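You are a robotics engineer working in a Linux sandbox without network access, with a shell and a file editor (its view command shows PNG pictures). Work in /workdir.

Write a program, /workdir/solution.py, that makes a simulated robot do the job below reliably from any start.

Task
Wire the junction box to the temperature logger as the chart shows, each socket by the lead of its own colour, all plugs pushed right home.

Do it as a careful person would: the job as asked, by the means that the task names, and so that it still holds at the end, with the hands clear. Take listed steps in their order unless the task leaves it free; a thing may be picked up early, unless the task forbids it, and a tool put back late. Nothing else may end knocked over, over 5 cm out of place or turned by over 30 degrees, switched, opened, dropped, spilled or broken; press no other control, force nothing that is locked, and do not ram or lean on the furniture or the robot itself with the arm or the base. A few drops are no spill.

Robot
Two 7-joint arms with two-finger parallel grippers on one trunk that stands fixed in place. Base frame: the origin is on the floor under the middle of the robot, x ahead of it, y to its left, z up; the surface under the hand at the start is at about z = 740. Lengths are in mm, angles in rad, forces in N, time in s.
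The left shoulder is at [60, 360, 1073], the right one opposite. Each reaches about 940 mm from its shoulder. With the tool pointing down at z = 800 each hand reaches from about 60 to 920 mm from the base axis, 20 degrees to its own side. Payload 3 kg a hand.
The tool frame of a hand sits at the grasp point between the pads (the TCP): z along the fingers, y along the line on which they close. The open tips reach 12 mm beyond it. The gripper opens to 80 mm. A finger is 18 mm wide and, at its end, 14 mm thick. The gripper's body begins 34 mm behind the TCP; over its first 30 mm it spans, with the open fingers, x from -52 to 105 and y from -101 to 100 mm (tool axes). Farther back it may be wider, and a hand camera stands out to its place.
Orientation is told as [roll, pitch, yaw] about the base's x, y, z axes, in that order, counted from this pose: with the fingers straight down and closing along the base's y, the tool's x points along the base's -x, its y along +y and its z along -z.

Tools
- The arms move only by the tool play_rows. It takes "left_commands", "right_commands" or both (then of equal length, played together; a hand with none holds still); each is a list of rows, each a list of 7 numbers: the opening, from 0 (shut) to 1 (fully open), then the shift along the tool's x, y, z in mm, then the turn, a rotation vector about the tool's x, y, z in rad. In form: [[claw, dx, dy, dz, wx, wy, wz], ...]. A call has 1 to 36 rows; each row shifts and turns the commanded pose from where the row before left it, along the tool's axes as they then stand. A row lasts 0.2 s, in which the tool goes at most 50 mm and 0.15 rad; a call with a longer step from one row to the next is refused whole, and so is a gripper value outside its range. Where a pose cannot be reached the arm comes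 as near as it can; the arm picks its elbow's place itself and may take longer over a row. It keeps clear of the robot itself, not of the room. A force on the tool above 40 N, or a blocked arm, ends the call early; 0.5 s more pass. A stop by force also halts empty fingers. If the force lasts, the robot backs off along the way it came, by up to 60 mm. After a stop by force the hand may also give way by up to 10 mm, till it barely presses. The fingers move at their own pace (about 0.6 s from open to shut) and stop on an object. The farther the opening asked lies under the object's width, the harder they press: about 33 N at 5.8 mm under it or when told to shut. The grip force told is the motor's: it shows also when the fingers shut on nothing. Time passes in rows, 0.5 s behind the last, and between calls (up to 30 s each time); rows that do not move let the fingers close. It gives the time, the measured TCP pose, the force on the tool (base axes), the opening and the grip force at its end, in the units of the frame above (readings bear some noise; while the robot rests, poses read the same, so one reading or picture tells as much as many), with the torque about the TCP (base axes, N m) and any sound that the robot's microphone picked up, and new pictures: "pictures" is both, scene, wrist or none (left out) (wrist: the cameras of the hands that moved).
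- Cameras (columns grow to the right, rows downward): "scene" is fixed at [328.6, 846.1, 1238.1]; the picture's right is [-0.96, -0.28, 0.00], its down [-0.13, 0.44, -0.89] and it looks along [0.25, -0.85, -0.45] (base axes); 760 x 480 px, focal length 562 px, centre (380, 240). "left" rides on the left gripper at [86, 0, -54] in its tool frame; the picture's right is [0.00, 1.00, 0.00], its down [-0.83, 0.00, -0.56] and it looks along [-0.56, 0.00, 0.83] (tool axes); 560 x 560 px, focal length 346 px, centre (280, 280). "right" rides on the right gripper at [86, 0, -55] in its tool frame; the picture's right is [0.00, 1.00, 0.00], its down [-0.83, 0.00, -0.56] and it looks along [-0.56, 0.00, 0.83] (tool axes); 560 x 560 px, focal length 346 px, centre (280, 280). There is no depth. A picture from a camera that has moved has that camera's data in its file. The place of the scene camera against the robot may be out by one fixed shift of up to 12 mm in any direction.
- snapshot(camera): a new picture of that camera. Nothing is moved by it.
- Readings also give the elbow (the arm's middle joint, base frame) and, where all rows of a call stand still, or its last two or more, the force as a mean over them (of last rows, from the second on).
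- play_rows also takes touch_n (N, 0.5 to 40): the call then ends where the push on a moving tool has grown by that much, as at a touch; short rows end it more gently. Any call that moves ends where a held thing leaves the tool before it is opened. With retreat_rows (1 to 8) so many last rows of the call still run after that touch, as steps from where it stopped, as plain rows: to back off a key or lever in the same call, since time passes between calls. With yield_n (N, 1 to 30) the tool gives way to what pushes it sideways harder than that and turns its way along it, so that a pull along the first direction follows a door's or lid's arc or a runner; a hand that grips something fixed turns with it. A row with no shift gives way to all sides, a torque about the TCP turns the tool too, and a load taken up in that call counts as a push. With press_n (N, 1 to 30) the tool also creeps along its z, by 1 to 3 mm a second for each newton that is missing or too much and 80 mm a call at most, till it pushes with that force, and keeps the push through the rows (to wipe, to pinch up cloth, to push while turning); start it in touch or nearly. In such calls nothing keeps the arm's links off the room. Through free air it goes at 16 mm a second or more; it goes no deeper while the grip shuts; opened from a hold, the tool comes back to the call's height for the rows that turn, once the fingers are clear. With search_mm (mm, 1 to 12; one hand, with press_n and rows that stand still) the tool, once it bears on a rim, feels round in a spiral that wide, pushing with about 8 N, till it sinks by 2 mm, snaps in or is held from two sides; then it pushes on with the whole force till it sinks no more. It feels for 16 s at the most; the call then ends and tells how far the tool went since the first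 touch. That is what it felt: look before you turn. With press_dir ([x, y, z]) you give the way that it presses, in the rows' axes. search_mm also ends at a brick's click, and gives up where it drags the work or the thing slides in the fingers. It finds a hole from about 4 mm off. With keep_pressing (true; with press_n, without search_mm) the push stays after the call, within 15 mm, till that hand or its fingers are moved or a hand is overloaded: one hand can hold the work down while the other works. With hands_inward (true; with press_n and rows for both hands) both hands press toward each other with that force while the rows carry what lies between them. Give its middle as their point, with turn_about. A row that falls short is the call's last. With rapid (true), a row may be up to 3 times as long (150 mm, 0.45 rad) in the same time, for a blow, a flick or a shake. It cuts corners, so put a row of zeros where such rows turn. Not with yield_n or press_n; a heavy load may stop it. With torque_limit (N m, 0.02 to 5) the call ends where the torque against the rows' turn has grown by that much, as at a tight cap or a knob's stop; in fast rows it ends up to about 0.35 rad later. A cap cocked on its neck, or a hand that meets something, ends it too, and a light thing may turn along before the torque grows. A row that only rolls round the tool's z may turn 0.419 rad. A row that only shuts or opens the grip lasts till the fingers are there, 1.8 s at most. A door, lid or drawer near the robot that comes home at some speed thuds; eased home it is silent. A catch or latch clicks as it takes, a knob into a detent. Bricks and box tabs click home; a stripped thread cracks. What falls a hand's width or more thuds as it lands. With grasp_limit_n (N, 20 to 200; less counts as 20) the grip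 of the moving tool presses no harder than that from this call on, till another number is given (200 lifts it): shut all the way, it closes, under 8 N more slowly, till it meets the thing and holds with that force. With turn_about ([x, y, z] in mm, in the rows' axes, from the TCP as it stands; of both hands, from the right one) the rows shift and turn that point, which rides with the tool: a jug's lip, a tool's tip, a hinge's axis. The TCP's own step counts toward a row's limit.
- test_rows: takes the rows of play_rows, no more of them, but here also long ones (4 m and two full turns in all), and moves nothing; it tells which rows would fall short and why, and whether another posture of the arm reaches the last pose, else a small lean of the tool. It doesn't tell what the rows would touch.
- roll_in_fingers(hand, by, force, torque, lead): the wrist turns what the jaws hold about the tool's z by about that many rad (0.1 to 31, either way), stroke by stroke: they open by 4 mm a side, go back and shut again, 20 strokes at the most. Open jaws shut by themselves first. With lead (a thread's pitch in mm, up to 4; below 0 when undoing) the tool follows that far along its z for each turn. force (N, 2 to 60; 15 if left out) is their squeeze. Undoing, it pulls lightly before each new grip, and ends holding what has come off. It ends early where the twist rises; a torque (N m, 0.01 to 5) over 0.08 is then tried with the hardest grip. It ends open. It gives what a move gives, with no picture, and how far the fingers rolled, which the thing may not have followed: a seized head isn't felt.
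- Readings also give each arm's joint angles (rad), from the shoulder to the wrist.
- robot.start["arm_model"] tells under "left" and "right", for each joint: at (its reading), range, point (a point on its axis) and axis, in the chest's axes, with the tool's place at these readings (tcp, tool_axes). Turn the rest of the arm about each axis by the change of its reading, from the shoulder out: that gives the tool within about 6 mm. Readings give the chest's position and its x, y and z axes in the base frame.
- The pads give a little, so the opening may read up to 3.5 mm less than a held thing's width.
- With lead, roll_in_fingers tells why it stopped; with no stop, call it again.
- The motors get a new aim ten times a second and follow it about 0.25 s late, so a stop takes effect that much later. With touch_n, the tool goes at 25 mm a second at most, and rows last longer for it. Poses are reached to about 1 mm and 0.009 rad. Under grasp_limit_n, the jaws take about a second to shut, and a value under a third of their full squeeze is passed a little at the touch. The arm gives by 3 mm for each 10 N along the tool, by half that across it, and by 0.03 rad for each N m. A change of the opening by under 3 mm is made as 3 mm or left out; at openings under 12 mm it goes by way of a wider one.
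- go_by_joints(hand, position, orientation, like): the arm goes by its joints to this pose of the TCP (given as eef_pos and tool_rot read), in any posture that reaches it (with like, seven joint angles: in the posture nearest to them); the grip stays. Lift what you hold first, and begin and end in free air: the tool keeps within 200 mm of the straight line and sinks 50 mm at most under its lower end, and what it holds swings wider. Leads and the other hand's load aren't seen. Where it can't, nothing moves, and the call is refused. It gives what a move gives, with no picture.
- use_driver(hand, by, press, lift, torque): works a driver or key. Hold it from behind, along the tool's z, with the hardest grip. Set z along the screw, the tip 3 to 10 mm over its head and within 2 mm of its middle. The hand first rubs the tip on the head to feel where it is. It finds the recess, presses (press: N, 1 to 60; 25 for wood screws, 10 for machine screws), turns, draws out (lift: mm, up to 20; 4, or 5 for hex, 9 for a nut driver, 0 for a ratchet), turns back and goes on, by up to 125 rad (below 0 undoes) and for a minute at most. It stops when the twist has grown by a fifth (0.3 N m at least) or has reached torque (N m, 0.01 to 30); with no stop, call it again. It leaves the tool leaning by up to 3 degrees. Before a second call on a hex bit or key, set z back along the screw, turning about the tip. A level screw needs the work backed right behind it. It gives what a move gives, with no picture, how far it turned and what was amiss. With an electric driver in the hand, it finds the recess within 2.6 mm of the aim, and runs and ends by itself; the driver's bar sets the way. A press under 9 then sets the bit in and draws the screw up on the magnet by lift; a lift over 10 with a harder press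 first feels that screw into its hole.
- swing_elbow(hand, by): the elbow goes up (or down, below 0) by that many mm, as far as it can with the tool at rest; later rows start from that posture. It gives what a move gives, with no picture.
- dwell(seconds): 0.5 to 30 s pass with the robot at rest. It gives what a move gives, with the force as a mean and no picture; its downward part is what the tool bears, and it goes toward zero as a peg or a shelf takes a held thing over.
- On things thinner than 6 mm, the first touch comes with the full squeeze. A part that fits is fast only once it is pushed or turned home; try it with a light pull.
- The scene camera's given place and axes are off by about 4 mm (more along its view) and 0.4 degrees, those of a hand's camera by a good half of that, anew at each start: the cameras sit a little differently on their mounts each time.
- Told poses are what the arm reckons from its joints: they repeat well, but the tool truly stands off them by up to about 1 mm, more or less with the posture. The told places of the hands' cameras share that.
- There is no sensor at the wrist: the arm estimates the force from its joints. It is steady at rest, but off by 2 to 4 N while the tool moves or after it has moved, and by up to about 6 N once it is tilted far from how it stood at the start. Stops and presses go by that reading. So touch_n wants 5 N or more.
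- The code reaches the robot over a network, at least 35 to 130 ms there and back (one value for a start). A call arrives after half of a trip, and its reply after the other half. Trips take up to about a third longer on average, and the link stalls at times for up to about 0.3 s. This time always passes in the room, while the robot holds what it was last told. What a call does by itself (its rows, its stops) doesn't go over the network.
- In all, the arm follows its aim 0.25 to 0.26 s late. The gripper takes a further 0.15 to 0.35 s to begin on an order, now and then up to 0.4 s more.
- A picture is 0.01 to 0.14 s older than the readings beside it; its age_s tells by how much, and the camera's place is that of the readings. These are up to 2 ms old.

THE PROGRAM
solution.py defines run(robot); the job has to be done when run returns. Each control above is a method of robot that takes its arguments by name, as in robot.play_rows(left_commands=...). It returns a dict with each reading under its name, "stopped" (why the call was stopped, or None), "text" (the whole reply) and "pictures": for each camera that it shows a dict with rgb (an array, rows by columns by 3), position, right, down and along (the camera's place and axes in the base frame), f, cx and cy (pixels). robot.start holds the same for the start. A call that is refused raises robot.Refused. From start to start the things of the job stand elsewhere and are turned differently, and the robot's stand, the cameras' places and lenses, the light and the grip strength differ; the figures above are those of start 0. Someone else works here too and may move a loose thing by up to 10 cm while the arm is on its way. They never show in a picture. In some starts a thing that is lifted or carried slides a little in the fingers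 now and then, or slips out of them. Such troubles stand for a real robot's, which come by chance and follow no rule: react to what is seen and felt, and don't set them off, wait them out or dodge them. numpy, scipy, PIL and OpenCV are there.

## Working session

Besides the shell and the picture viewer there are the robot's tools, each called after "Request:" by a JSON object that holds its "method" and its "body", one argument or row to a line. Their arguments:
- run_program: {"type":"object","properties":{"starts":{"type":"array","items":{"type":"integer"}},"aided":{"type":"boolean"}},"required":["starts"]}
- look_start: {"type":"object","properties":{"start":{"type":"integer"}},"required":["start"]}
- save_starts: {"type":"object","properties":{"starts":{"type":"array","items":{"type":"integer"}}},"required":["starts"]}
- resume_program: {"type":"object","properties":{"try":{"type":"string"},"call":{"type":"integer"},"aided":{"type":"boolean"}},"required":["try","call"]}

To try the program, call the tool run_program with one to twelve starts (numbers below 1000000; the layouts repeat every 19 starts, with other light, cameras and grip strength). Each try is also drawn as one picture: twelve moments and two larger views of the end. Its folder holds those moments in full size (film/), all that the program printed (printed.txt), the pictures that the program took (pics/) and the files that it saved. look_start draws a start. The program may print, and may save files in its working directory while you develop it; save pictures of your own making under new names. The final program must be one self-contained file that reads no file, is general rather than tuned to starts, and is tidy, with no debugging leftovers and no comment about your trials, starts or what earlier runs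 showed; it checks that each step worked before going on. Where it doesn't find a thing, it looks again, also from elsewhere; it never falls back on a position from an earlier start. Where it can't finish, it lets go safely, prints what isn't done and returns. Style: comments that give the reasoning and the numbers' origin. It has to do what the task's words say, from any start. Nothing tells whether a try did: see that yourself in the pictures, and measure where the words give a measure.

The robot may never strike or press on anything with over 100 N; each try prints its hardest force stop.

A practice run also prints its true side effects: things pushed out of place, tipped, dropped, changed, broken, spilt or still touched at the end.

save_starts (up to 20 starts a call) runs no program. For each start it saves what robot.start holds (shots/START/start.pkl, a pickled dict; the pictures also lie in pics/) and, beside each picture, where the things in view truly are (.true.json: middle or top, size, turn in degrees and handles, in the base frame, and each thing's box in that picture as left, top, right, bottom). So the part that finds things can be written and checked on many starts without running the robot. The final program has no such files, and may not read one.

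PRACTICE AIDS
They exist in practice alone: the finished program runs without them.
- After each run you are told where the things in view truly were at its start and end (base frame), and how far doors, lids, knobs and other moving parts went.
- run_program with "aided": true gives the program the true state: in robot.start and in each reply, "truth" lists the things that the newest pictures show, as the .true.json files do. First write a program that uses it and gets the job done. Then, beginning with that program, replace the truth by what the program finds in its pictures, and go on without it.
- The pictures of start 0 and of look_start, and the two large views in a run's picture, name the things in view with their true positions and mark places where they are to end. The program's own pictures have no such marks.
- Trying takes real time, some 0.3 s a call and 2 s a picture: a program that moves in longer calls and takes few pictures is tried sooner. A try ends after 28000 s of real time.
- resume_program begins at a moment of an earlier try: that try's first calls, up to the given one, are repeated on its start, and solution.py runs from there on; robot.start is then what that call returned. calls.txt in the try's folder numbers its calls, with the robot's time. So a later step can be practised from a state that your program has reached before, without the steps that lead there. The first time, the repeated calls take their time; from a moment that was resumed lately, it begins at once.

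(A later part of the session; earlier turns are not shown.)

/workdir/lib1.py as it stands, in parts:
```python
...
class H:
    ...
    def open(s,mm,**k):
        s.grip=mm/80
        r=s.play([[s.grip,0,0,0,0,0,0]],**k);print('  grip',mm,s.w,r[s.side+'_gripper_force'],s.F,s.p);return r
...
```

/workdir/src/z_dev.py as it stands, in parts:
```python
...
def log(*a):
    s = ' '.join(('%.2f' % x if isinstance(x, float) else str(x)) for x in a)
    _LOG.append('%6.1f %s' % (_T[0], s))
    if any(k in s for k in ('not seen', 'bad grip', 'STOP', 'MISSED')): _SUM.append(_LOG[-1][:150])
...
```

Request:
{"method": "run_program", "body": {
  "starts": [9,8],
  "aided": true
}}

```text
start 9: the program ran to its end; ended at 1671 s after 911 calls; force stops 1, the hardest at 40 N; side effects: none; picture: runs/007_start9/film.png
truly, at the start (base frame, mm): green probe lead middle [588.0, 43.0, 753.0]; green probe plug middle [588.0, 346.0, 756.0], turned 0.0 degrees; green probe plug middle [588.0, -260.0, 756.0], turned -180.0 degrees; pink probe lead middle [663.0, 43.0, 753.0]; pink probe plug middle [664.0, 346.0, 756.0], turned 0.0 degrees; pink probe plug middle [664.0, -260.0, 756.0], turned -180.0 degrees; orange probe lead middle [511.0, 43.0, 753.0]; orange probe plug middle [512.0, 346.0, 756.0], turned 0.0 degrees; orange probe plug middle [512.0, -260.0, 756.0], turned -180.0 degrees; purple probe lead middle [550.0, 107.0, 753.0]; purple probe plug middle [550.0, 410.0, 756.0], turned 0.0 degrees; purple probe plug middle [550.0, -196.0, 756.0], turned -180.0 degrees; black probe lead middle [626.0, 107.0, 753.0]; black probe plug middle [626.0, 410.0, 756.0], turned 0.0 degrees; black probe plug middle [626.0, -196.0, 756.0], turned -180.0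 degrees; junction box middle [752.0, 275.0, 779.0], turned -90.0 degrees
truly, at the end (base frame, mm): green probe lead middle [587.0, 162.0, 758.0]; green probe plug middle [693.0, 385.0, 776.0], turned -90.0 degrees; green probe plug middle [693.0, -24.0, 776.0], turned -90.0 degrees; pink probe lead middle [586.0, 126.0, 761.0]; pink probe plug middle [693.0, 330.0, 776.0], turned -90.0 degrees; pink probe plug middle [692.0, 30.0, 776.0], turned -90.0 degrees; orange probe lead middle [546.0, 49.0, 756.0]; orange probe plug middle [692.0, 275.0, 776.0], turned -89.0 degrees; orange probe plug middle [510.0, -247.0, 756.0], turned -179.0 degrees; purple probe lead middle [547.0, 81.0, 760.0]; purple probe plug middle [692.0, 220.0, 776.0], turned -90.0 degrees; purple probe plug middle [693.0, -79.0, 776.0], turned -90.0 degrees; black probe lead middle [553.0, 26.0, 760.0]; black probe plug middle [693.0, 165.0, 776.0], turned -90.0 degrees; black probe plug middle [554.0, -257.0, 756.0], turned -168.0 degrees; junction box middle [753.0, 275.0, 779.0], turned -90.0 degrees
Not done: black is not home in socket 5 of the junction box; black is not home in socket 6 of the logger; orange is not home in socket 4 of the logger
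pics 229 connect 87 aside 15 tries 8 snaps 8
1574.1      go right STOP stopped in row 5 (right hand): the force on the tool changed by as much as was asked; the  [ 509.62 -240.81  762.6   -89.33 
1589.2      go right STOP stopped in row 5 (right hand): the force on the tool changed by as much as was asked; the  [ 509.84 -241.04  762.6   -89.15 
1604.5      go right STOP stopped in row 5 (right hand): the force on the tool changed by as much as was asked; the  [ 509.72 -240.89  762.6   -89.02 
1619.5      go right STOP stopped in row 5 (right hand): the force on the tool changed by as much as was asked; the  [ 509.5  -241.35  762.6   -89.41 
1634.7      go right STOP stopped in row 4 (right hand): the force on the tool changed by as much as was asked; the  [ 509.8  -240.96  762.6   -89.23 
1649.8      go right STOP stopped in row 5 (right hand): the force on the tool changed by as much as was asked; the  [ 509.64 -240.8   762.6   -89.09

start 8: the program ran to its end; ended at 3052 s after 1364 calls; force stops 0; side effects: none; picture: runs/007_start8/film.png
truly, at the start (base frame, mm): green probe lead middle [688.0, 143.0, 753.0]; green probe plug middle [688.0, 446.0, 756.0], turned 0.0 degrees; green probe plug middle [688.0, -160.0, 756.0], turned -180.0 degrees; pink probe lead middle [763.0, 143.0, 753.0]; pink probe plug middle [764.0, 446.0, 756.0], turned 0.0 degrees; pink probe plug middle [764.0, -160.0, 756.0], turned 180.0 degrees; orange probe lead middle [611.0, 143.0, 753.0]; orange probe plug middle [612.0, 446.0, 756.0], turned 0.0 degrees; orange probe plug middle [612.0, -160.0, 756.0], turned -180.0 degrees; purple probe lead middle [650.0, 207.0, 753.0]; purple probe plug middle [650.0, 510.0, 756.0], turned 0.0 degrees; purple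 probe plug middle [650.0, -96.0, 756.0], turned -180.0 degrees; black probe lead middle [726.0, 207.0, 753.0]; black probe plug middle [726.0, 510.0, 756.0], turned 0.0 degrees; black probe plug middle [726.0, -96.0, 756.0], turned -180.0 degrees; probe lead kit board middle [747.0, 175.0, 753.0], turned -90.0 degrees
truly, at the end (base frame, mm): green probe lead middle [693.0, 254.0, 760.0]; green probe plug middle [793.0, 485.0, 776.0], turned -90.0 degrees; green probe plug middle [792.0, 75.0, 776.0], turned -90.0 degrees; pink probe lead middle [683.0, 204.0, 758.0]; pink probe plug middle [793.0, 430.0, 776.0], turned -90.0 degrees; pink probe plug middle [782.0, -35.0, 758.0], turned -133.0 degrees; orange probe lead middle [671.0, 163.0, 759.0]; orange probe plug middle [793.0, 375.0, 776.0], turned -90.0 degrees; orange probe plug middle [793.0, -35.0, 776.0], turned -90.0 degrees; purple probe lead middle [627.0, 187.0, 755.0]; purple probe plug middle [793.0, 320.0, 776.0], turned -91.0 degrees; purple probe plug middle [749.0, 20.0, 756.0], turned -92.0 degrees; black probe lead middle [693.0, 87.0, 760.0]; black probe plug middle [791.0, 265.0, 776.0], turned -90.0 degrees; black probe plug middle [792.0, -145.0, 776.0], turned -90.0 degrees; junction box middle [853.0, 375.0, 779.0], turned -90.0 degrees
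Not done: pink is not home in socket 1 of the logger; black is not home in socket 5 of the junction box; purple is not home in socket 3 of the logger
pics 432 connect 56 aside 11 tries 8 snaps 8
2715.8 pick: not seen
2756.6 pick: not seen
2854.3 pick: not seen
2890.4 pick: not seen
2930.7 pick: not seen
3035.4 pick: not seen
```

```bash
cd /workdir; grep -vE "     go (left|right)  |  pic " runs/007_start9/log.txt | cut -c1-210 | head -150
```

```text
   4.2   row junction box [709.03 387.23 775.  ] 0.17 {}
   4.2   lying purple 552,409/90; green 590,345/90; black 628,409/90; pink 666,345/90; black 943,239/82
   7.3   row junction box [708.91 387.05 775.  ] 0.20 {}
   7.3   lying green 590,345/90; purple 552,409/90; black 628,409/90; black 942,144/61; pink 666,345/90
  14.6   row logger [707.37  31.36 775.  ] -0.16 {}
  14.6   lying green 587,-256/-90; purple 549,-191/-90; black 626,-192/-90; pink 664,-256/-91
  23.0 camera error right [-0.28 -1.43  1.38]
  33.0 camera error left [ 0.29 -1.12  1.22]
  37.9 chart {'green': 1, 'pink': 0, 'orange': 3, 'purple': 2, 'black': 5} (array([1.  , 0.95, 0.98, 0.98, 1.  ], dtype=float32), array([0.41, 1.08, 1.07, 0.87, 0.01, 1.38], dtype=float32))
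  40.4   row junction box [708.11 386.14 775.  ] 0.20 {}
  40.4   lying green 590,344/90; purple 552,407/90; black 627,407/90; pink 665,344/90
  47.6   row logger [706.77  30.09 775.  ] -0.16 {}
  47.6   lying green 587,-256/-90; purple 550,-192/-90; black 625,-192/-90; pink 663,-256/-91
  56.0   lying black 942,163/-55; pink 665,343/90
  63.5   lying green 588,-257/-90; purple 550,-193/-90; black 626,-193/-90; pink 663,-257/-90
  69.6   lying green 590,344/90; purple 552,408/90; black 628,408/90; pink 665,344/90
  74.8   row junction box [707.47 386.36 775.  ] 0.35 {}
  74.8   lying orange 513,344/90; purple 551,408/91; green 589,344/90; black 626,408/90; pink 665,344/91
  81.7   row logger [706.46  29.67 775.  ] -0.11 {}
  81.7   lying orange 511,-256/-90; purple 549,-193/-90; green 587,-257/-90; black 625,-193/-90; pink 663,-257/-90
  85.1   row logger [706.96  29.79 775.  ] -0.12 {}
  85.1   lying orange 512,-256/-90; purple 550,-192/-90; green 588,-256/-91; black 626,-193/-90; pink 663,-257/-90
  85.1 == connect pink logger 0
  85.1 resting place [ 623.24 -236.53  763.  ] -29.81 cost 89.02136 way 44.72
  85.1 move aside right [ 661.88 -253.54  767.27  -89.81    0.      9.25]
  92.8 pick: seen [ 663.86 -256.92  762.18] -90.27 tilt [ 0.09 -0.18] expected [ 663.24 -256.53  763.  ] -89.81
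  96.7      go right STOP stopped in row 8 (right hand): the force on the tool changed by as much as was asked; the  [ 662.43 -253.17  767.27  -90.27    0.      9.25] miss [ 0.27  0.47 -0.57 -0.03 -0.   -0.03] 
  96.7    grip 0 24.80 [ 0.3 -1.5 -0.2]
 102.9      go right STOP stopped in row 4 (right hand): the force on the tool changed by as much as was asked; the  [ 619.65 -235.97  767.12  -29.96   -0.15    9.17] miss [ 0.05  0.07 11.88 -0.17 -0.15 -0.06] 
 102.9    grip 32.00 31.70 [-0.2 -2.4  1.6]
 108.1   lying orange 512,-256/-90; green 588,-259/-92; purple 550,-193/-90; black 626,-193/-90; pink 623,-245/-56
 111.5   row logger [706.57  30.01 775.  ] -0.11 {}
 111.5   lying orange 511,-256/-91; green 588,-259/-92; purple 549,-192/-90; black 625,-193/-90; pink 622,-245/-56
 111.5 == connect pink logger 0
 111.5 resting place [ 594.28 -209.01  763.  ] -55.58 cost 67.50702 way 45.61
 111.5 move aside right [ 619.78 -242.24  765.66  -55.58    6.      4.25]
 118.7 pick: seen [ 623.07 -244.62  763.23] -55.43 tilt [-0.8  0.2] expected [ 622.28 -245.01  763.  ] -55.58
 121.7      go right STOP stopped in row 5 (right hand): the force on the tool changed by as much as was asked; the  [ 620.37 -241.36  765.89  -55.43   12.      3.25] miss [ 0.13 -0.34 12.51  0.05 -0.18  0.17] 
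 121.7    grip 32.00 31.70 [ 1.4 -3.3  0.5]
 127.2   row logger [706.99  29.88 775.  ] -0.14 {}
 127.2   lying orange 512,-256/-90; green 588,-259/-92; purple 550,-192/-91; black 626,-193/-90; pink 623,-245/-56
 127.2 == connect pink logger 0
 127.2 resting place [ 594.54 -209.13  763.  ] -56.23 cost 67.10702 way 45.61
 127.2 move aside right [ 619.74 -241.64  765.89  -56.23   12.      3.25]
 134.0 pick: seen [ 623.22 -245.09  763.24] -55.64 tilt [-1.    0.16] expected [ 622.54 -245.13  763.  ] -56.23
 136.9      go right STOP stopped in row 5 (right hand): the force on the tool changed by as much as was asked; the  [ 620.55 -241.88  765.89  -55.64   12.      3.25] miss [ 0.05 -0.02 12.31 -0.09  0.11 -0.22] 
 136.9    grip 32.00 32.30 [ 0.5 -2.3  0.5]
 142.4   row logger [706.77  29.76 775.  ] -0.13 {}
 142.4   lying orange 512,-256/-90; purple 550,-192/-90; green 588,-259/-91; black 626,-193/-90; pink 622,-245/-56
 142.4 == connect pink logger 0
 142.4 resting place [ 594.43 -209.22  763.  ] -55.93 cost 67.00702 way 45.61
 142.4 move aside right [ 619.61 -241.74  765.89  -55.93   12.      3.25]
 148.8 pick: seen [ 623.07 -244.98  762.66] -55.59 tilt [-1.03 -0.18] expected [ 622.43 -245.22  763.  ] -55.93
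 151.8      go right STOP stopped in row 5 (right hand): the force on the tool changed by as much as was asked; the  [ 619.97 -241.17  765.89  -55.59   12.      3.25] miss [ 0.33  0.47 12.01  0.01 -0.18 -0.22] 
 151.8    grip 32.00 32.30 [ 0.  -3.3  1. ]
 157.2   row logger [706.65  30.11 775.  ] -0.12 {}
 157.2   lying orange 512,-256/-90; green 588,-259/-91; purple 550,-192/-90; black 625,-192/-90; pink 622,-245/-55
 157.2 == connect pink logger 0
 157.2 resting place [ 594.39 -208.89  763.  ] -55.48 cost 67.40702 way 45.61
 157.2 move aside right [ 619.88 -242.12  765.66  -55.48    6.      4.25]
 163.4 pick: seen [ 622.81 -245.05  763.29] -55.54 tilt [-0.86  0.22] expected [ 622.39 -244.89  763.  ] -55.48
 166.2      go right STOP stopped in row 4 (right hand): the force on the tool changed by as much as was asked; the  [ 620.15 -241.84  765.89  -55.54   12.      3.25] miss [-0.55  0.24 12.41 -0.05  0.05  0.17] 
 166.2    grip 32.00 32.00 [ 1.5 -0.7  0.7]
 171.6   row logger [706.67  29.86 775.  ] -0.11 {}
 171.6   lying orange 512,-256/-90; green 588,-259/-92; purple 550,-192/-90; black 625,-193/-90; pink 622,-245/-56
 171.6 == connect pink logger 0
 171.6 resting place [ 594.38 -209.17  763.  ] -55.65 cost 66.807014 way 45.61
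 171.6 move aside right [ 619.88 -242.39  765.66  -55.65    6.      4.25]
 178.0 pick: seen [ 623.11 -244.85  763.02] -55.69 tilt [-0.87 -0.18] expected [ 622.38 -245.17  763.  ] -55.65
 181.1      go right STOP stopped in row 6 (right hand): the force on the tool changed by as much as was asked; the  [ 620.28 -241.39  765.89  -55.69   12.      3.25] miss [ 0.02  0.59 12.21  0.24 -0.01 -0.22] 
 181.1    grip 32.00 32.30 [ 0.5 -0.7  0. ]
 186.6   row logger [706.89  29.82 775.  ] -0.12 {}
 186.6   lying orange 512,-256/-90; green 588,-259/-91; purple 550,-193/-90; black 626,-193/-90; pink 622,-245/-56
 186.6 == connect pink logger 0
 186.6 resting place [ 594.47 -209.37  763.  ] -56.10 cost 67.00702 way 45.61
 186.6 move aside right [ 619.65 -241.88  765.89  -56.1    12.      3.25]
 192.9 pick: seen [ 623.47 -245.22  763.15] -55.46 tilt [-0.76 -0.17] expected [ 622.47 -245.37  763.  ] -56.10
 195.8      go right STOP stopped in row 4 (right hand): the force on the tool changed by as much as was asked; the  [ 620.73 -241.91  765.89  -55.46   12.      3.25] miss [-0.53  0.01 12.71 -0.02 -0.06  0.17] 
 195.8    grip 32.00 32.30 [-0.1 -2.1  0.1]
 201.3   row logger [706.92  30.   775.  ] -0.13 {}
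 201.3   lying orange 512,-256/-90; green 588,-259/-92; purple 550,-192/-90; black 626,-193/-90; pink 623,-245/-56
 201.3 == connect pink logger 0
 201.3 resting place [ 594.5  -209.23  763.  ] -55.82 cost 68.10702 way 45.61
 201.3 move aside right [ 620.01 -242.45  765.66  -55.82    6.      4.25]
 207.5 pick: seen [ 623.05 -244.99  762.99] -55.66 tilt [-0.91 -0.17] expected [ 622.5  -245.23  763.  ] -55.82
 210.7      go right STOP stopped in row 5 (right hand): the force on the tool changed by as much as was asked; the  [ 620.19 -241.52  765.89  -55.66   12.      3.25] miss [ 0.31  0.32 12.41 -0.26 -0.06  0.  ] 
 210.7    grip 32.00 31.70 [ 1.4 -0.6 -0.5]
 218.5   row junction box [707.86 385.85 775.  ] 0.25 {}
 218.5   lying orange 514,343/90; purple 551,407/90; green 589,341/90; black 627,407/90; pink 665,328/90
 218.5 == connect pink junction box 1
 218.5 resting place [645.22 300.29 763.  ] -0.50 cost 68.2093 way 34.41
 218.5 move aside left [663.85 325.3  767.27  89.5    0.    -9.25]
 225.9 pick: seen [665.87 329.26 762.79] 89.02 tilt [-0.03  0.29] expected [665.22 328.29 763.  ] 89.50
 230.0      go left STOP stopped in row 9 (left hand): the force on the tool changed by as much as was asked; the c [664.46 326.1  767.27  89.02   0.    -9.25] miss [ 0.44 -0.2  -0.17  0.3   0.    0.2 ] F [-0.3
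 230.0    grip 0 24.80 [-0.5 -1.6  1. ]
 237.5    grip 32.00 31.70 [-0.4 -1.4  0.1]
 241.9   row junction box [707.76 385.8  775.  ] 0.26 {}
 241.9   lying green 589,341/90; purple 552,407/90; black 627,407/90; pink 649,301/12
 244.9   row junction box [707.4  386.11 775.  ] 0.23 {}
 244.9   lying orange 513,343/90; green 589,341/90; purple 551,407/90; black 627,408/90; pink 648,302/11
 244.9 == connect pink junction box 1
 244.9 resting place [644.22 293.55 763.  ] -3.68 cost 13.444272 way 8.94
 244.9 move aside left [645.28 300.96 762.6   11.32   0.     0.  ]
 249.5 pick: seen [648.3  301.86 763.11] 11.48 tilt [-1.84 -0.1 ] expected [648.22 301.55 763.  ] 11.32
 253.2    grip 0 24.10 [-0.4 -1.3 -0.5]
 258.9    grip 32.00 32.30 [ 0.  -0.7  0.6]
 263.0   row junction box [707.77 386.   775.  ] 0.21 {}
 263.0   lying purple 551,407/90; green 589,341/90; black 627,407/90; pink 648,296/6
 266.2   row junction box [707.54 386.2  775.  ] 0.19 {}
 266.2   lying orange 514,343/90; green 589,341/89; purple 551,407/90; black 627,407/90; pink 647,296/5
 266.2 == connect pink junction box 1
 266.2 direct left 0
 271.4 pick: seen [647.49 296.47 763.21] 5.86 tilt [-2.01 -0.  ] expected [647.39 296.37 763.  ] 5.31
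 275.1    grip 0 24.10 [ 0.1 -1.1 -0.1]
 279.5 insert: held [-2.45  0.42 -0.41] [0.01 1.59 0.41] holes 0.93 socket [708.76 331.13 774.44] [ 1.03 -0.07 -0.56] 0.07
 280.8 insert: held [-2.16  0.75 -0.31] [0.04 1.55 0.42] holes 0.92 socket [708.92 331.11 774.39] [ 1.19 -0.09 -0.61] 0.10
 283.8    push 5.0 depth 4.0 [-5.2 -0.8  2.9] 
 285.6    push 15.5 depth 13.4 [-4.9 -0.9  1.1] SNAP
 286.4    grip 32.00 32.30 [ 1.3 -0.8  0.3]
 290.9   row junction box [708.55 386.26 775.  ] 0.08 {1: ('pink', -0.7)}
 290.9   lying orange 514,343/90; purple 551,407/90; green 589,341/89; black 627,414/89
 293.7   row junction box [708.75 386.23 775.  ] 0.08 {1: ('pink', -0.6)}
 293.7   lying orange 514,343/90; purple 551,407/90; green 589,341/89; black 627,414/89
 293.7 == connect black junction box 4
 293.7 resting place [599.13 409.99 763.  ] 88.77 cost 28.284271 way 28.28
 293.7 move aside left [626.32 411.01 765.79  88.77   0.    -6.25]
 300.9 pick: seen [627.58 414.84 763.23] 89.81 tilt [0.12 0.54] expected [627.13 413.99 763.  ] 88.77
 304.6    grip 0 24.40 [ 0.8 -0.6  1.2]
 310.1    grip 32.00 32.30 [ 0.3 -0.9  1.1]
 316.9   lying orange 514,344/90; purple 552,408/91; green 590,342/90; black 603,414/90
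 320.2   row junction box [708.72 386.19 775.  ] 0.02 {1: ('pink', -0.6)}
 320.2   lying orange 514,343/90; green 589,341/89; purple 551,407/90; black 602,414/90
 320.2 == connect black junction box 4
 320.2 direct left 0
 326.6 pick: seen [601.36 414.2  764.98] 90.27 tilt [-7.01  0.56] expected [602.09 414.34 763.  ] 90.36
 330.1    grip 0 24.10 [-0.4  0.3  0. ]
 337.1 insert: held [-0.84  1.06 -1.6 ] [-0.24  7.01  0.03] holes 0.75 socket [709.67 166.3  774.46] [ 0.88  0.11 -0.54] 0.03
 338.4 insert: held [-0.91  0.49 -1.57] [-0.18  6.96 -0.01] holes 0.65 socket [709.39 166.26 774.49] [ 0.61  0.08 -0.51] 0.21
 341.6    push 5.0 depth 3.7 [-4.6  0.1  4.1] 
 343.4    push 15.5 depth 13.6 [-7.3  0.6  4.6] SNAP
 344.2    grip 32.00 32.30 [-0.1 -0.6  0.7]
 349.3   row junction box [708.82 386.1  775.  ] 0.33 {1: ('pink', -0.7), 4: ('black', -0.3)}
 349.3   lying orange 514,344/90; purple 552,407/90; green 590,341/90
 356.8   row logger [706.67  29.68 775.  ] -0.10 {}
 356.8   lying orange 512,-256/-90; purple 550,-193/-90; green 587,-259/-90; black 630,-175/-108; pink 608,-220/-90
 356.8 == connect black logger 5
 356.8 resting place [ 549.74 -243.08  763.  ] -48.41 cost 136.49524 way 105.00
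 356.8 move aside right [ 629.89 -171.97  766.04   71.59    0.     -6.75]
 365.5 pick: seen [ 630.2  -175.48  763.03] -108.01 tilt [ 0.02 -0.4 ] expected [ 629.74 -175.08  763.  ] -108.41
 369.6      go right STOP stopped in row 9 (right hand): the force on the tool changed by as much as was asked; the  [ 630.34 -172.35  766.04   71.99    0.     -6.75] miss [ 0.26  0.65  3.06  0.18  0.17 -0.07] 
```

View /workdir/runs/007_start9/film.png

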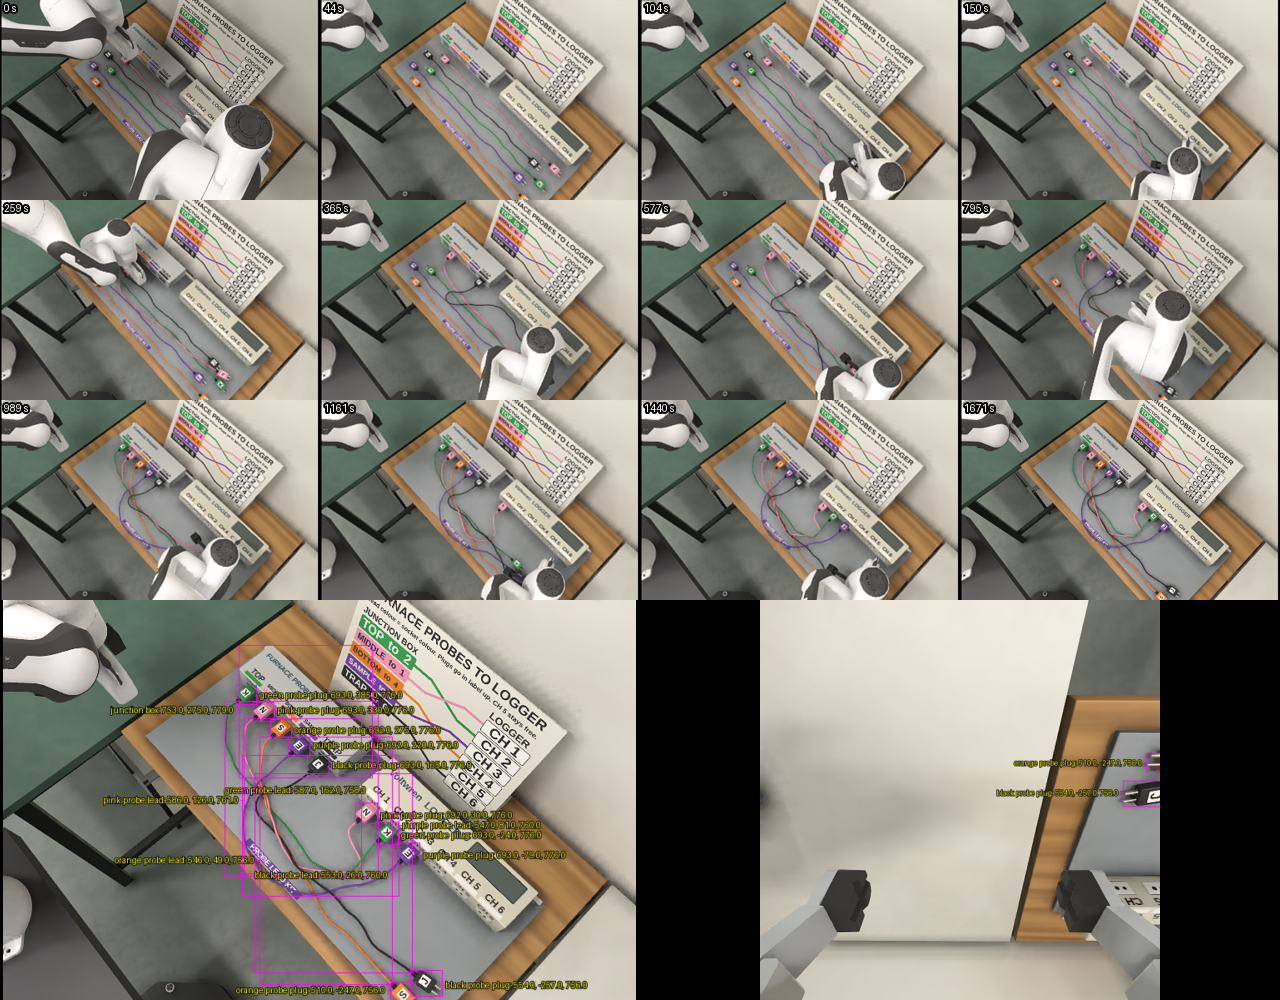

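```bash
cd /workdir; cat > lg.py <<'EOF'
import sys,re
d=sys.argv[1];t0=float(sys.argv[2]) if len(sys.argv)>2 else 0;t1=float(sys.argv[3]) if len(sys.argv)>3 else 1e9
mode=sys.argv[4] if len(sys.argv)>4 else ''
last={};pic=''
for l in open(d+'/log.txt'):
    try:t=float(l[:7])
    except: continue
    if not t0<=t<=t1: continue
    s=re.sub(r'\s+',' ',l[7:].strip());s=re.sub(r'(\d\.\d)\d+',r'\1',s)
    if s.startswith('pic '): pic='#'+s.split()[1];continue
    if s.startswith('go') and 'STOP' not in s and 'MISSED' not in s and 'g' not in mode: continue
    s=re.sub(r'stopped in row \d+ \(\w+ hand\): ','',s).replace('the force on the tool changed by as much as was asked; the','touch')
    if s.startswith(('lying','row')):
        if 'l' not in mode: continue
        s=pic+' '+s
    if s.startswith(('pick','insert')): s=pic+' '+s
    if s.startswith('grip 32'): continue
    print('%.0f'%t,s[:190])
EOF
python3 lg.py runs/007_start9 356 700 | grep -v "^[0-9]* resting" | head -40; echo; grep -E "row junction" runs/007_start9/log.txt | tail -8 | cut -c1-200;  grep -E "row logger" runs/007_start9/log.txt | tail -2 | cut -c1-200; grep -n "40 N\|above" runs/007_start9/log.txt | head -3 | cut -c1-300
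```

```text
357 == connect black logger 5
357 move aside right [ 629.8 -171.9 766.0 71.5 0. -6.7]
366 #53 pick: seen [ 630.2 -175.4 763.0] -108.0 tilt [ 0.0 -0.4 ] expected [ 629.7 -175.0 763. ] -108.4
370 go right STOP touch [ 630.3 -172.3 766.0 71.9 0. -6.7] miss [ 0.2 0.6 3.0 0.1 0.1 -0.0] F [-0.9 -1.2 0.1] w 32.0 str 505 q7 -44
370 grip 0 24.1 [-0.3 -1.1 0.2]
376 go right STOP touch [ 546.6 -240.5 769.3 131.7 0.0 -6.8] miss [ 0.1 -0.3 8.7 -0.1 -0.0 -0. ] F [ 1.6 -0.6 1.3] w 24.1 str 407 q7 -102
388 == connect black logger 5
388 direct right 0
393 #56 pick: seen [ 549.5 -248.1 763.1] -66.8 tilt [-0.2 0.1 ] expected [ 549.1 -247.9 763. ] -66.9
396 go right STOP touch [ 548.4 -245.5 762.6 -66.8 0. 0. ] miss [-0.0 -0.3 12.6 -0.0 0.1 0. ] F [ 0.4 -2. 0.6] w 31.7 str 426 q7 91
401 == connect black logger 5
401 direct right 0
406 #58 pick: seen [ 549.6 -248.0 762.9] -67.0 tilt [ 0.2 -0.3] expected [ 549.0 -248.1 763. ] -67.0
409 go right STOP touch [ 548.4 -245.2 762.6 -67.0 0. 0. ] miss [-0.0 -0.3 12.5 0.1 -0.1 -0.0] F [ 1. -1. 0.9] w 31.7 str 427 q7 91
414 == connect black logger 5
414 direct right 0
420 #60 pick: seen [ 549.6 -248.0 762.9] -67.1 tilt [ 0.6 -0.4] expected [ 549.1 -248.4 763. ] -67.0
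422 go right STOP touch [ 548.4 -245.2 762.6 -67.1 0. 0. ] miss [ 0.3 0.1 12.4 -0.0 -0. 0.1] F [-0.9 -1.4 -1.4] w 32.3 str 427 q7 91
428 == connect black logger 5
428 direct right 0
433 #62 pick: seen [ 549.5 -248.1 763.0] -66.8 tilt [-0.0 -0.0] expected [ 548.9 -248.0 763. ] -66.9
436 go right STOP touch [ 548.3 -245.4 762.6 -66.8 0. 0. ] miss [ 0.4 -0.0 12.3 0.2 0.2 0. ] F [-0.7 -1.4 1.3] w 32.0 str 426 q7 91
441 == connect black logger 5
441 direct right 0
447 #64 pick: seen [ 549.3 -247.8 763.1] -66.7 tilt [0.4 0.1] expected [ 549.2 -248.0 763. ] -66.8
450 go right STOP touch [ 548.2 -245.2 762.6 -66.7 0. 0. ] miss [-0.2 0.1 12.3 -0.2 -0. -0.1] F [-1.7 -1.4 0.9] w 32.3 str 426 q7 91
455 == connect black logger 5
455 direct right 0
460 #66 pick: seen [ 549.5 -247.9 763.2 ] -66.9 tilt [0.3 0.3] expected [ 549.0 -248. 763. ] -66.8
463 go right STOP touch [ 548.4 -245.3 762.6 -66.9 0. 0. ] miss [ 0.2 1.0 12.2 0.2 -0.2 -0.1] F [ 0.6 -1.7 1.3] w 32.3 str 426 q7 90
468 == connect black logger 5
468 direct right 0
474 #68 pick: seen [ 549.5 -248.1 763.3] -66.8 tilt [0.3 0.0] expected [ 549.1 -247.8 763. ] -66.8
477 go right STOP touch [ 548.4 -245.6 762.6 -66.8 0. 0. ] miss [-0.3 -0.0 12.5 -0.2 0. 0.1] F [ 0.3 -1.8 0.7] w 32.0 str 426 q7 91
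482 == connect green logger 1
482 direct right 0
488 #70 pick: seen [ 587.2 -259.3 762.8] -90.3 tilt [-0.3 0.0] expected [ 586.9 -259.2 763. ] -90.2
491 go right STOP touch [ 587.2 -256.2 762.6 -90.3 0. 0. ] miss [ 0.0 -0.3 12.5 0.1 -0.1 -0.1] F [ 1.9 -2.5 0.6] w 32.0 str 461 q7 105
497 == connect green logger 1
497 direct right 0

 662.6   row junction box [708.79 386.06 775.  ] 0.58 {0: ('green', -0.5), 1: ('pink', -0.1), 3: ('purple', 1.1)}
 917.1   row junction box [708.93 386.09 775.  ] 0.12 {0: ('green', -0.2), 1: ('pink', -0.2), 3: ('purple', 0.2), 4: ('black', -0.4)}
 939.3   row junction box [709.13 386.17 775.  ] 0.16 {0: ('green', -0.2), 1: ('pink', -0.1), 3: ('purple', 0.4), 4: ('black', -0.4)}
 967.2   row junction box [708.95 385.83 775.  ] 0.62 {0: ('green', -0.2), 1: ('pink', 0.2), 2: ('orange', 0.9), 3: ('purple', 1.7)}
 970.1   row junction box [709.55 385.84 775.  ] 0.17 {0: ('green', -0.0), 1: ('pink', -0.0), 2: ('orange', 0.1), 3: ('purple', 0.4), 4: ('black', -0.1)}
1397.6   row junction box [709.15 386.13 775.  ] 0.59 {0: ('green', -0.2), 1: ('pink', 0.2), 2: ('orange', 0.9), 3: ('purple', 1.6)}
1412.4   row junction box [709.29 385.85 775.  ] 0.20 {0: ('green', -0.1), 1: ('pink', -0.0), 2: ('orange', 0.3), 3: ('purple', 0.4), 4: ('black', -0.2)}
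1657.9   row junction box [709.37 385.74 775.  ] 0.67 {0: ('green', -0.2), 1: ('pink', 0.4), 2: ('orange', 1.2), 3: ('purple', 1.9)}
1640.5   row logger [708.24  29.71 775.  ] -0.40 {0: ('pink', 0.7), 1: ('green', -0.1), 2: ('purple', -0.4)}
1666.2   row logger [708.31  29.86 775.  ] -0.42 {0: ('pink', 0.8), 1: ('green', -0.0), 2: ('purple', -0.5)}
```

```bash
cd /workdir; python3 lg.py runs/007_start8 80 420 | head -90
```

```text
84 #13 pick: seen [ 653.4 -143.5 766.5] -83.0 tilt [-9.6 0.4] expected [ 655.1 -145.2 763. ] -82.9
87 go left STOP touch c [ 653.4 -143.6 762.6 -83.0 0. 0. ] miss [ 0.4 -0.4 13.3 0.1 -0. 0.1] F [-0.5 0.4 -0.1] w 31.7 str 698 q7 -37
97 == connect pink logger 0
97 direct left 0
107 #15 pick: seen [ 653.2 -143.1 766.5] -83.0 tilt [-10. -0.0] expected [ 655.0 -145.7 763. ] -82.7
110 go left STOP touch c [ 653.3 -143.3 762.6 -83.0 0. 0. ] miss [ 0.7 -0.1 13.5 0.0 -0.1 0. ] F [-0.3 1.2 -1. ] w 31.7 str 698 q7 -37
120 == connect pink logger 0
120 direct left 0
129 #17 pick: seen [ 653.2 -143.6 766.2] -83.2 tilt [-9.9 0.2] expected [ 655.2 -145.3 763. ] -83.2
132 go left STOP touch c [ 653.2 -143.5 762.6 -83.2 0. 0. ] miss [ 1.1 0.4 13.3 -0.0 0. 0.1] F [-0.1 0.8 -0.1] w 31.7 str 698 q7 -37
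142 == connect pink logger 0
142 direct left 0
152 #19 pick: seen [ 653.2 -143.4 766.1 ] -83.1 tilt [-9.9 0.2] expected [ 654.9 -145.3 763. ] -83.0
155 go left STOP touch c [ 653.2 -143.1 762.6 -83.1 0. 0. ] miss [ 0.8 -0.5 13.3 0.1 0.2 0. ] F [ 0.3 1.3 -0.5] w 31.7 str 698 q7 -36
165 == connect pink logger 0
165 direct left 0
175 #21 pick: seen [ 653.1 -143.6 766.3 ] -83.2 tilt [-9.6 0.2] expected [ 654.9 -145.5 763. ] -83.1
178 go left STOP touch c [ 653.1 -143.6 762.6 -83.2 0. 0. ] miss [ 0.7 0.0 13.3 -0.1 -0.1 0. ] F [0.6 1. 0.4] w 31.7 str 698 q7 -37
188 == connect pink logger 0
188 direct left 0
198 #23 pick: seen [ 653.1 -143.2 766.5] -82.9 tilt [-9.7 0.3] expected [ 654.9 -144.9 763. ] -83.2
201 go left STOP touch c [ 653.1 -143.5 762.6 -82.9 0. 0. ] miss [ 0.5 0.1 13.2 -0.0 -0. 0. ] F [-0.9 1.6 -0.6] w 31.7 str 698 q7 -36
211 == connect pink logger 0
211 direct left 0
221 #25 pick: seen [ 652.9 -143.7 766.0] -83.1 tilt [-9.7 -0.1] expected [ 654.8 -145.1 763. ] -83.2
223 go left STOP touch c [ 652.9 -143.5 762.6 -83.1 0. 0. ] miss [ 0.9 -0.2 13.3 -0.0 0.1 0. ] F [0.5 0.8 0.3] w 31.7 str 698 q7 -36
229 == connect pink junction box 1
229 resting place [743.9 406.7 763. ] -0.1 cost 73.8 way 37.7
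229 move aside left [762.5 435.7 767.2 89.8 0. -9.2]
236 #27 pick: seen [763.8 437.8 763.1] 89.4 tilt [-0.0 -0.2] expected [763.9 438.7 763. ] 89.8
240 grip 0 24.7 [0. 1.2 0.8]
255 == connect pink junction box 1
255 resting place [741.7 400.6 763. ] -0.2 cost 13.4 way 8.9
255 move aside left [742.8 407.9 762.9 14.7 0. -0.7]
260 #30 pick: seen [745.2 408.3 764.5] 14.5 tilt [-2.1 -0.2] expected [745.7 408.6 763. ] 14.7
264 go left STOP touch c [743.6 407.9 762.9 14.5 0. -0.7] miss [-0.2 0.4 3.6 0.0 0.1 0.1] F [-0.3 1.2 0.6] w 31.7 str 606 q7 12
264 grip 0 24.2 [-0.3 1.9 0.9]
276 == connect pink junction box 1
276 direct left 0
280 #33 pick: seen [742.9 402.9 764.7] 8.2 tilt [-2.5 -0.3] expected [743.3 403.4 763. ] 8.4
284 grip 0 24.2 [0.5 1.7 3.5]
288 #34 insert: held [-2.0 -1.0 -0.8] [-0.0 2.1 -0.1] holes 0.9 socket [806.8 428.6 775.3] [ 0.8 -0.6 0.3] 0.0
289 #35 insert: held [-2.0 -0.9 -1.3] [-0.1 2.1 -0.1] holes 0.9 socket [809.2 428.6 774.5] [ 3.2 -0.6 -0.4] 0.4
292 push 5.0 depth 4.7 [-4.5 0.2 4.3]
294 push 15.5 depth 11.4 [-19.9 -0.7 9.7] SNAP
302 == connect black junction box 4
302 resting place [697.3 502.5 763. ] 89.3 cost 28.2 way 28.2
302 move aside left [724.6 503.5 765.7 89.3 0. -6.2]
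309 #38 pick: seen [725.8 505.3 763.7] 89.5 tilt [-0.0 -0.2] expected [725.3 506.5 763. ] 89.3
312 grip 0 24.7 [-1. 2.7 1.1]
328 == connect black junction box 4
328 direct left 0
334 #41 pick: seen [696.9 503.8 765.8] 90.1 tilt [-7.5 -0.0] expected [697.8 506.5 763. ] 90.3
337 grip 0 24.2 [-0.1 0.3 1.6]
344 #42 insert: held [-0.8 -0.7 -2.8] [-0.0 7.2 -0.0] holes 0.8 socket [807.4 263.9 775.7] [ 1.3 -0.6 0.7] 0.0
345 #43 insert: plug not seen
352 == connect black junction box 4
352 resting place [737.6 264.7 763. ] -7.6 cost 20.7 way 16.0
352 move aside left [749.8 266.3 764.2 -22.6 12. 0. ]
358 #45 pick: seen [754.3 264.6 764.0] -22.7 tilt [0.3 0.1] expected [753.6 264.7 763. ] -22.6
362 grip 0 24.4 [ 0.8 0.8 -0.6]
376 == connect black junction box 4
376 direct left 0
380 #48 pick: seen [735.5 264.7 764.1] -21.1 tilt [-0.1 0.2] expected [735.1 265.0 763. ] -21.3
383 grip 0 24.2 [1.3 0.8 1.5]
388 #49 insert: held [-2.0 -0.7 -0.6] [0.3 0.1 0.0] holes 0.8 socket [807.2 263.9 775.4] [ 1.4 -0.3 0.4] 0.0
389 #50 insert: plug not seen
397 == connect black junction box 4
397 resting place [745.3 259.7 763. ] 2.1 cost 21.6 way 12.6
397 move aside left [753.1 265.4 766.0 -27.8 12. 3.5 ]
403 #52 pick: seen [758.3 263.5 763.9] -28.2 tilt [0.0 0.2] expected [757.3 263.7 763. ] -27.8
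406 grip 0 24.2 [-0.9 1. -0.8]
```

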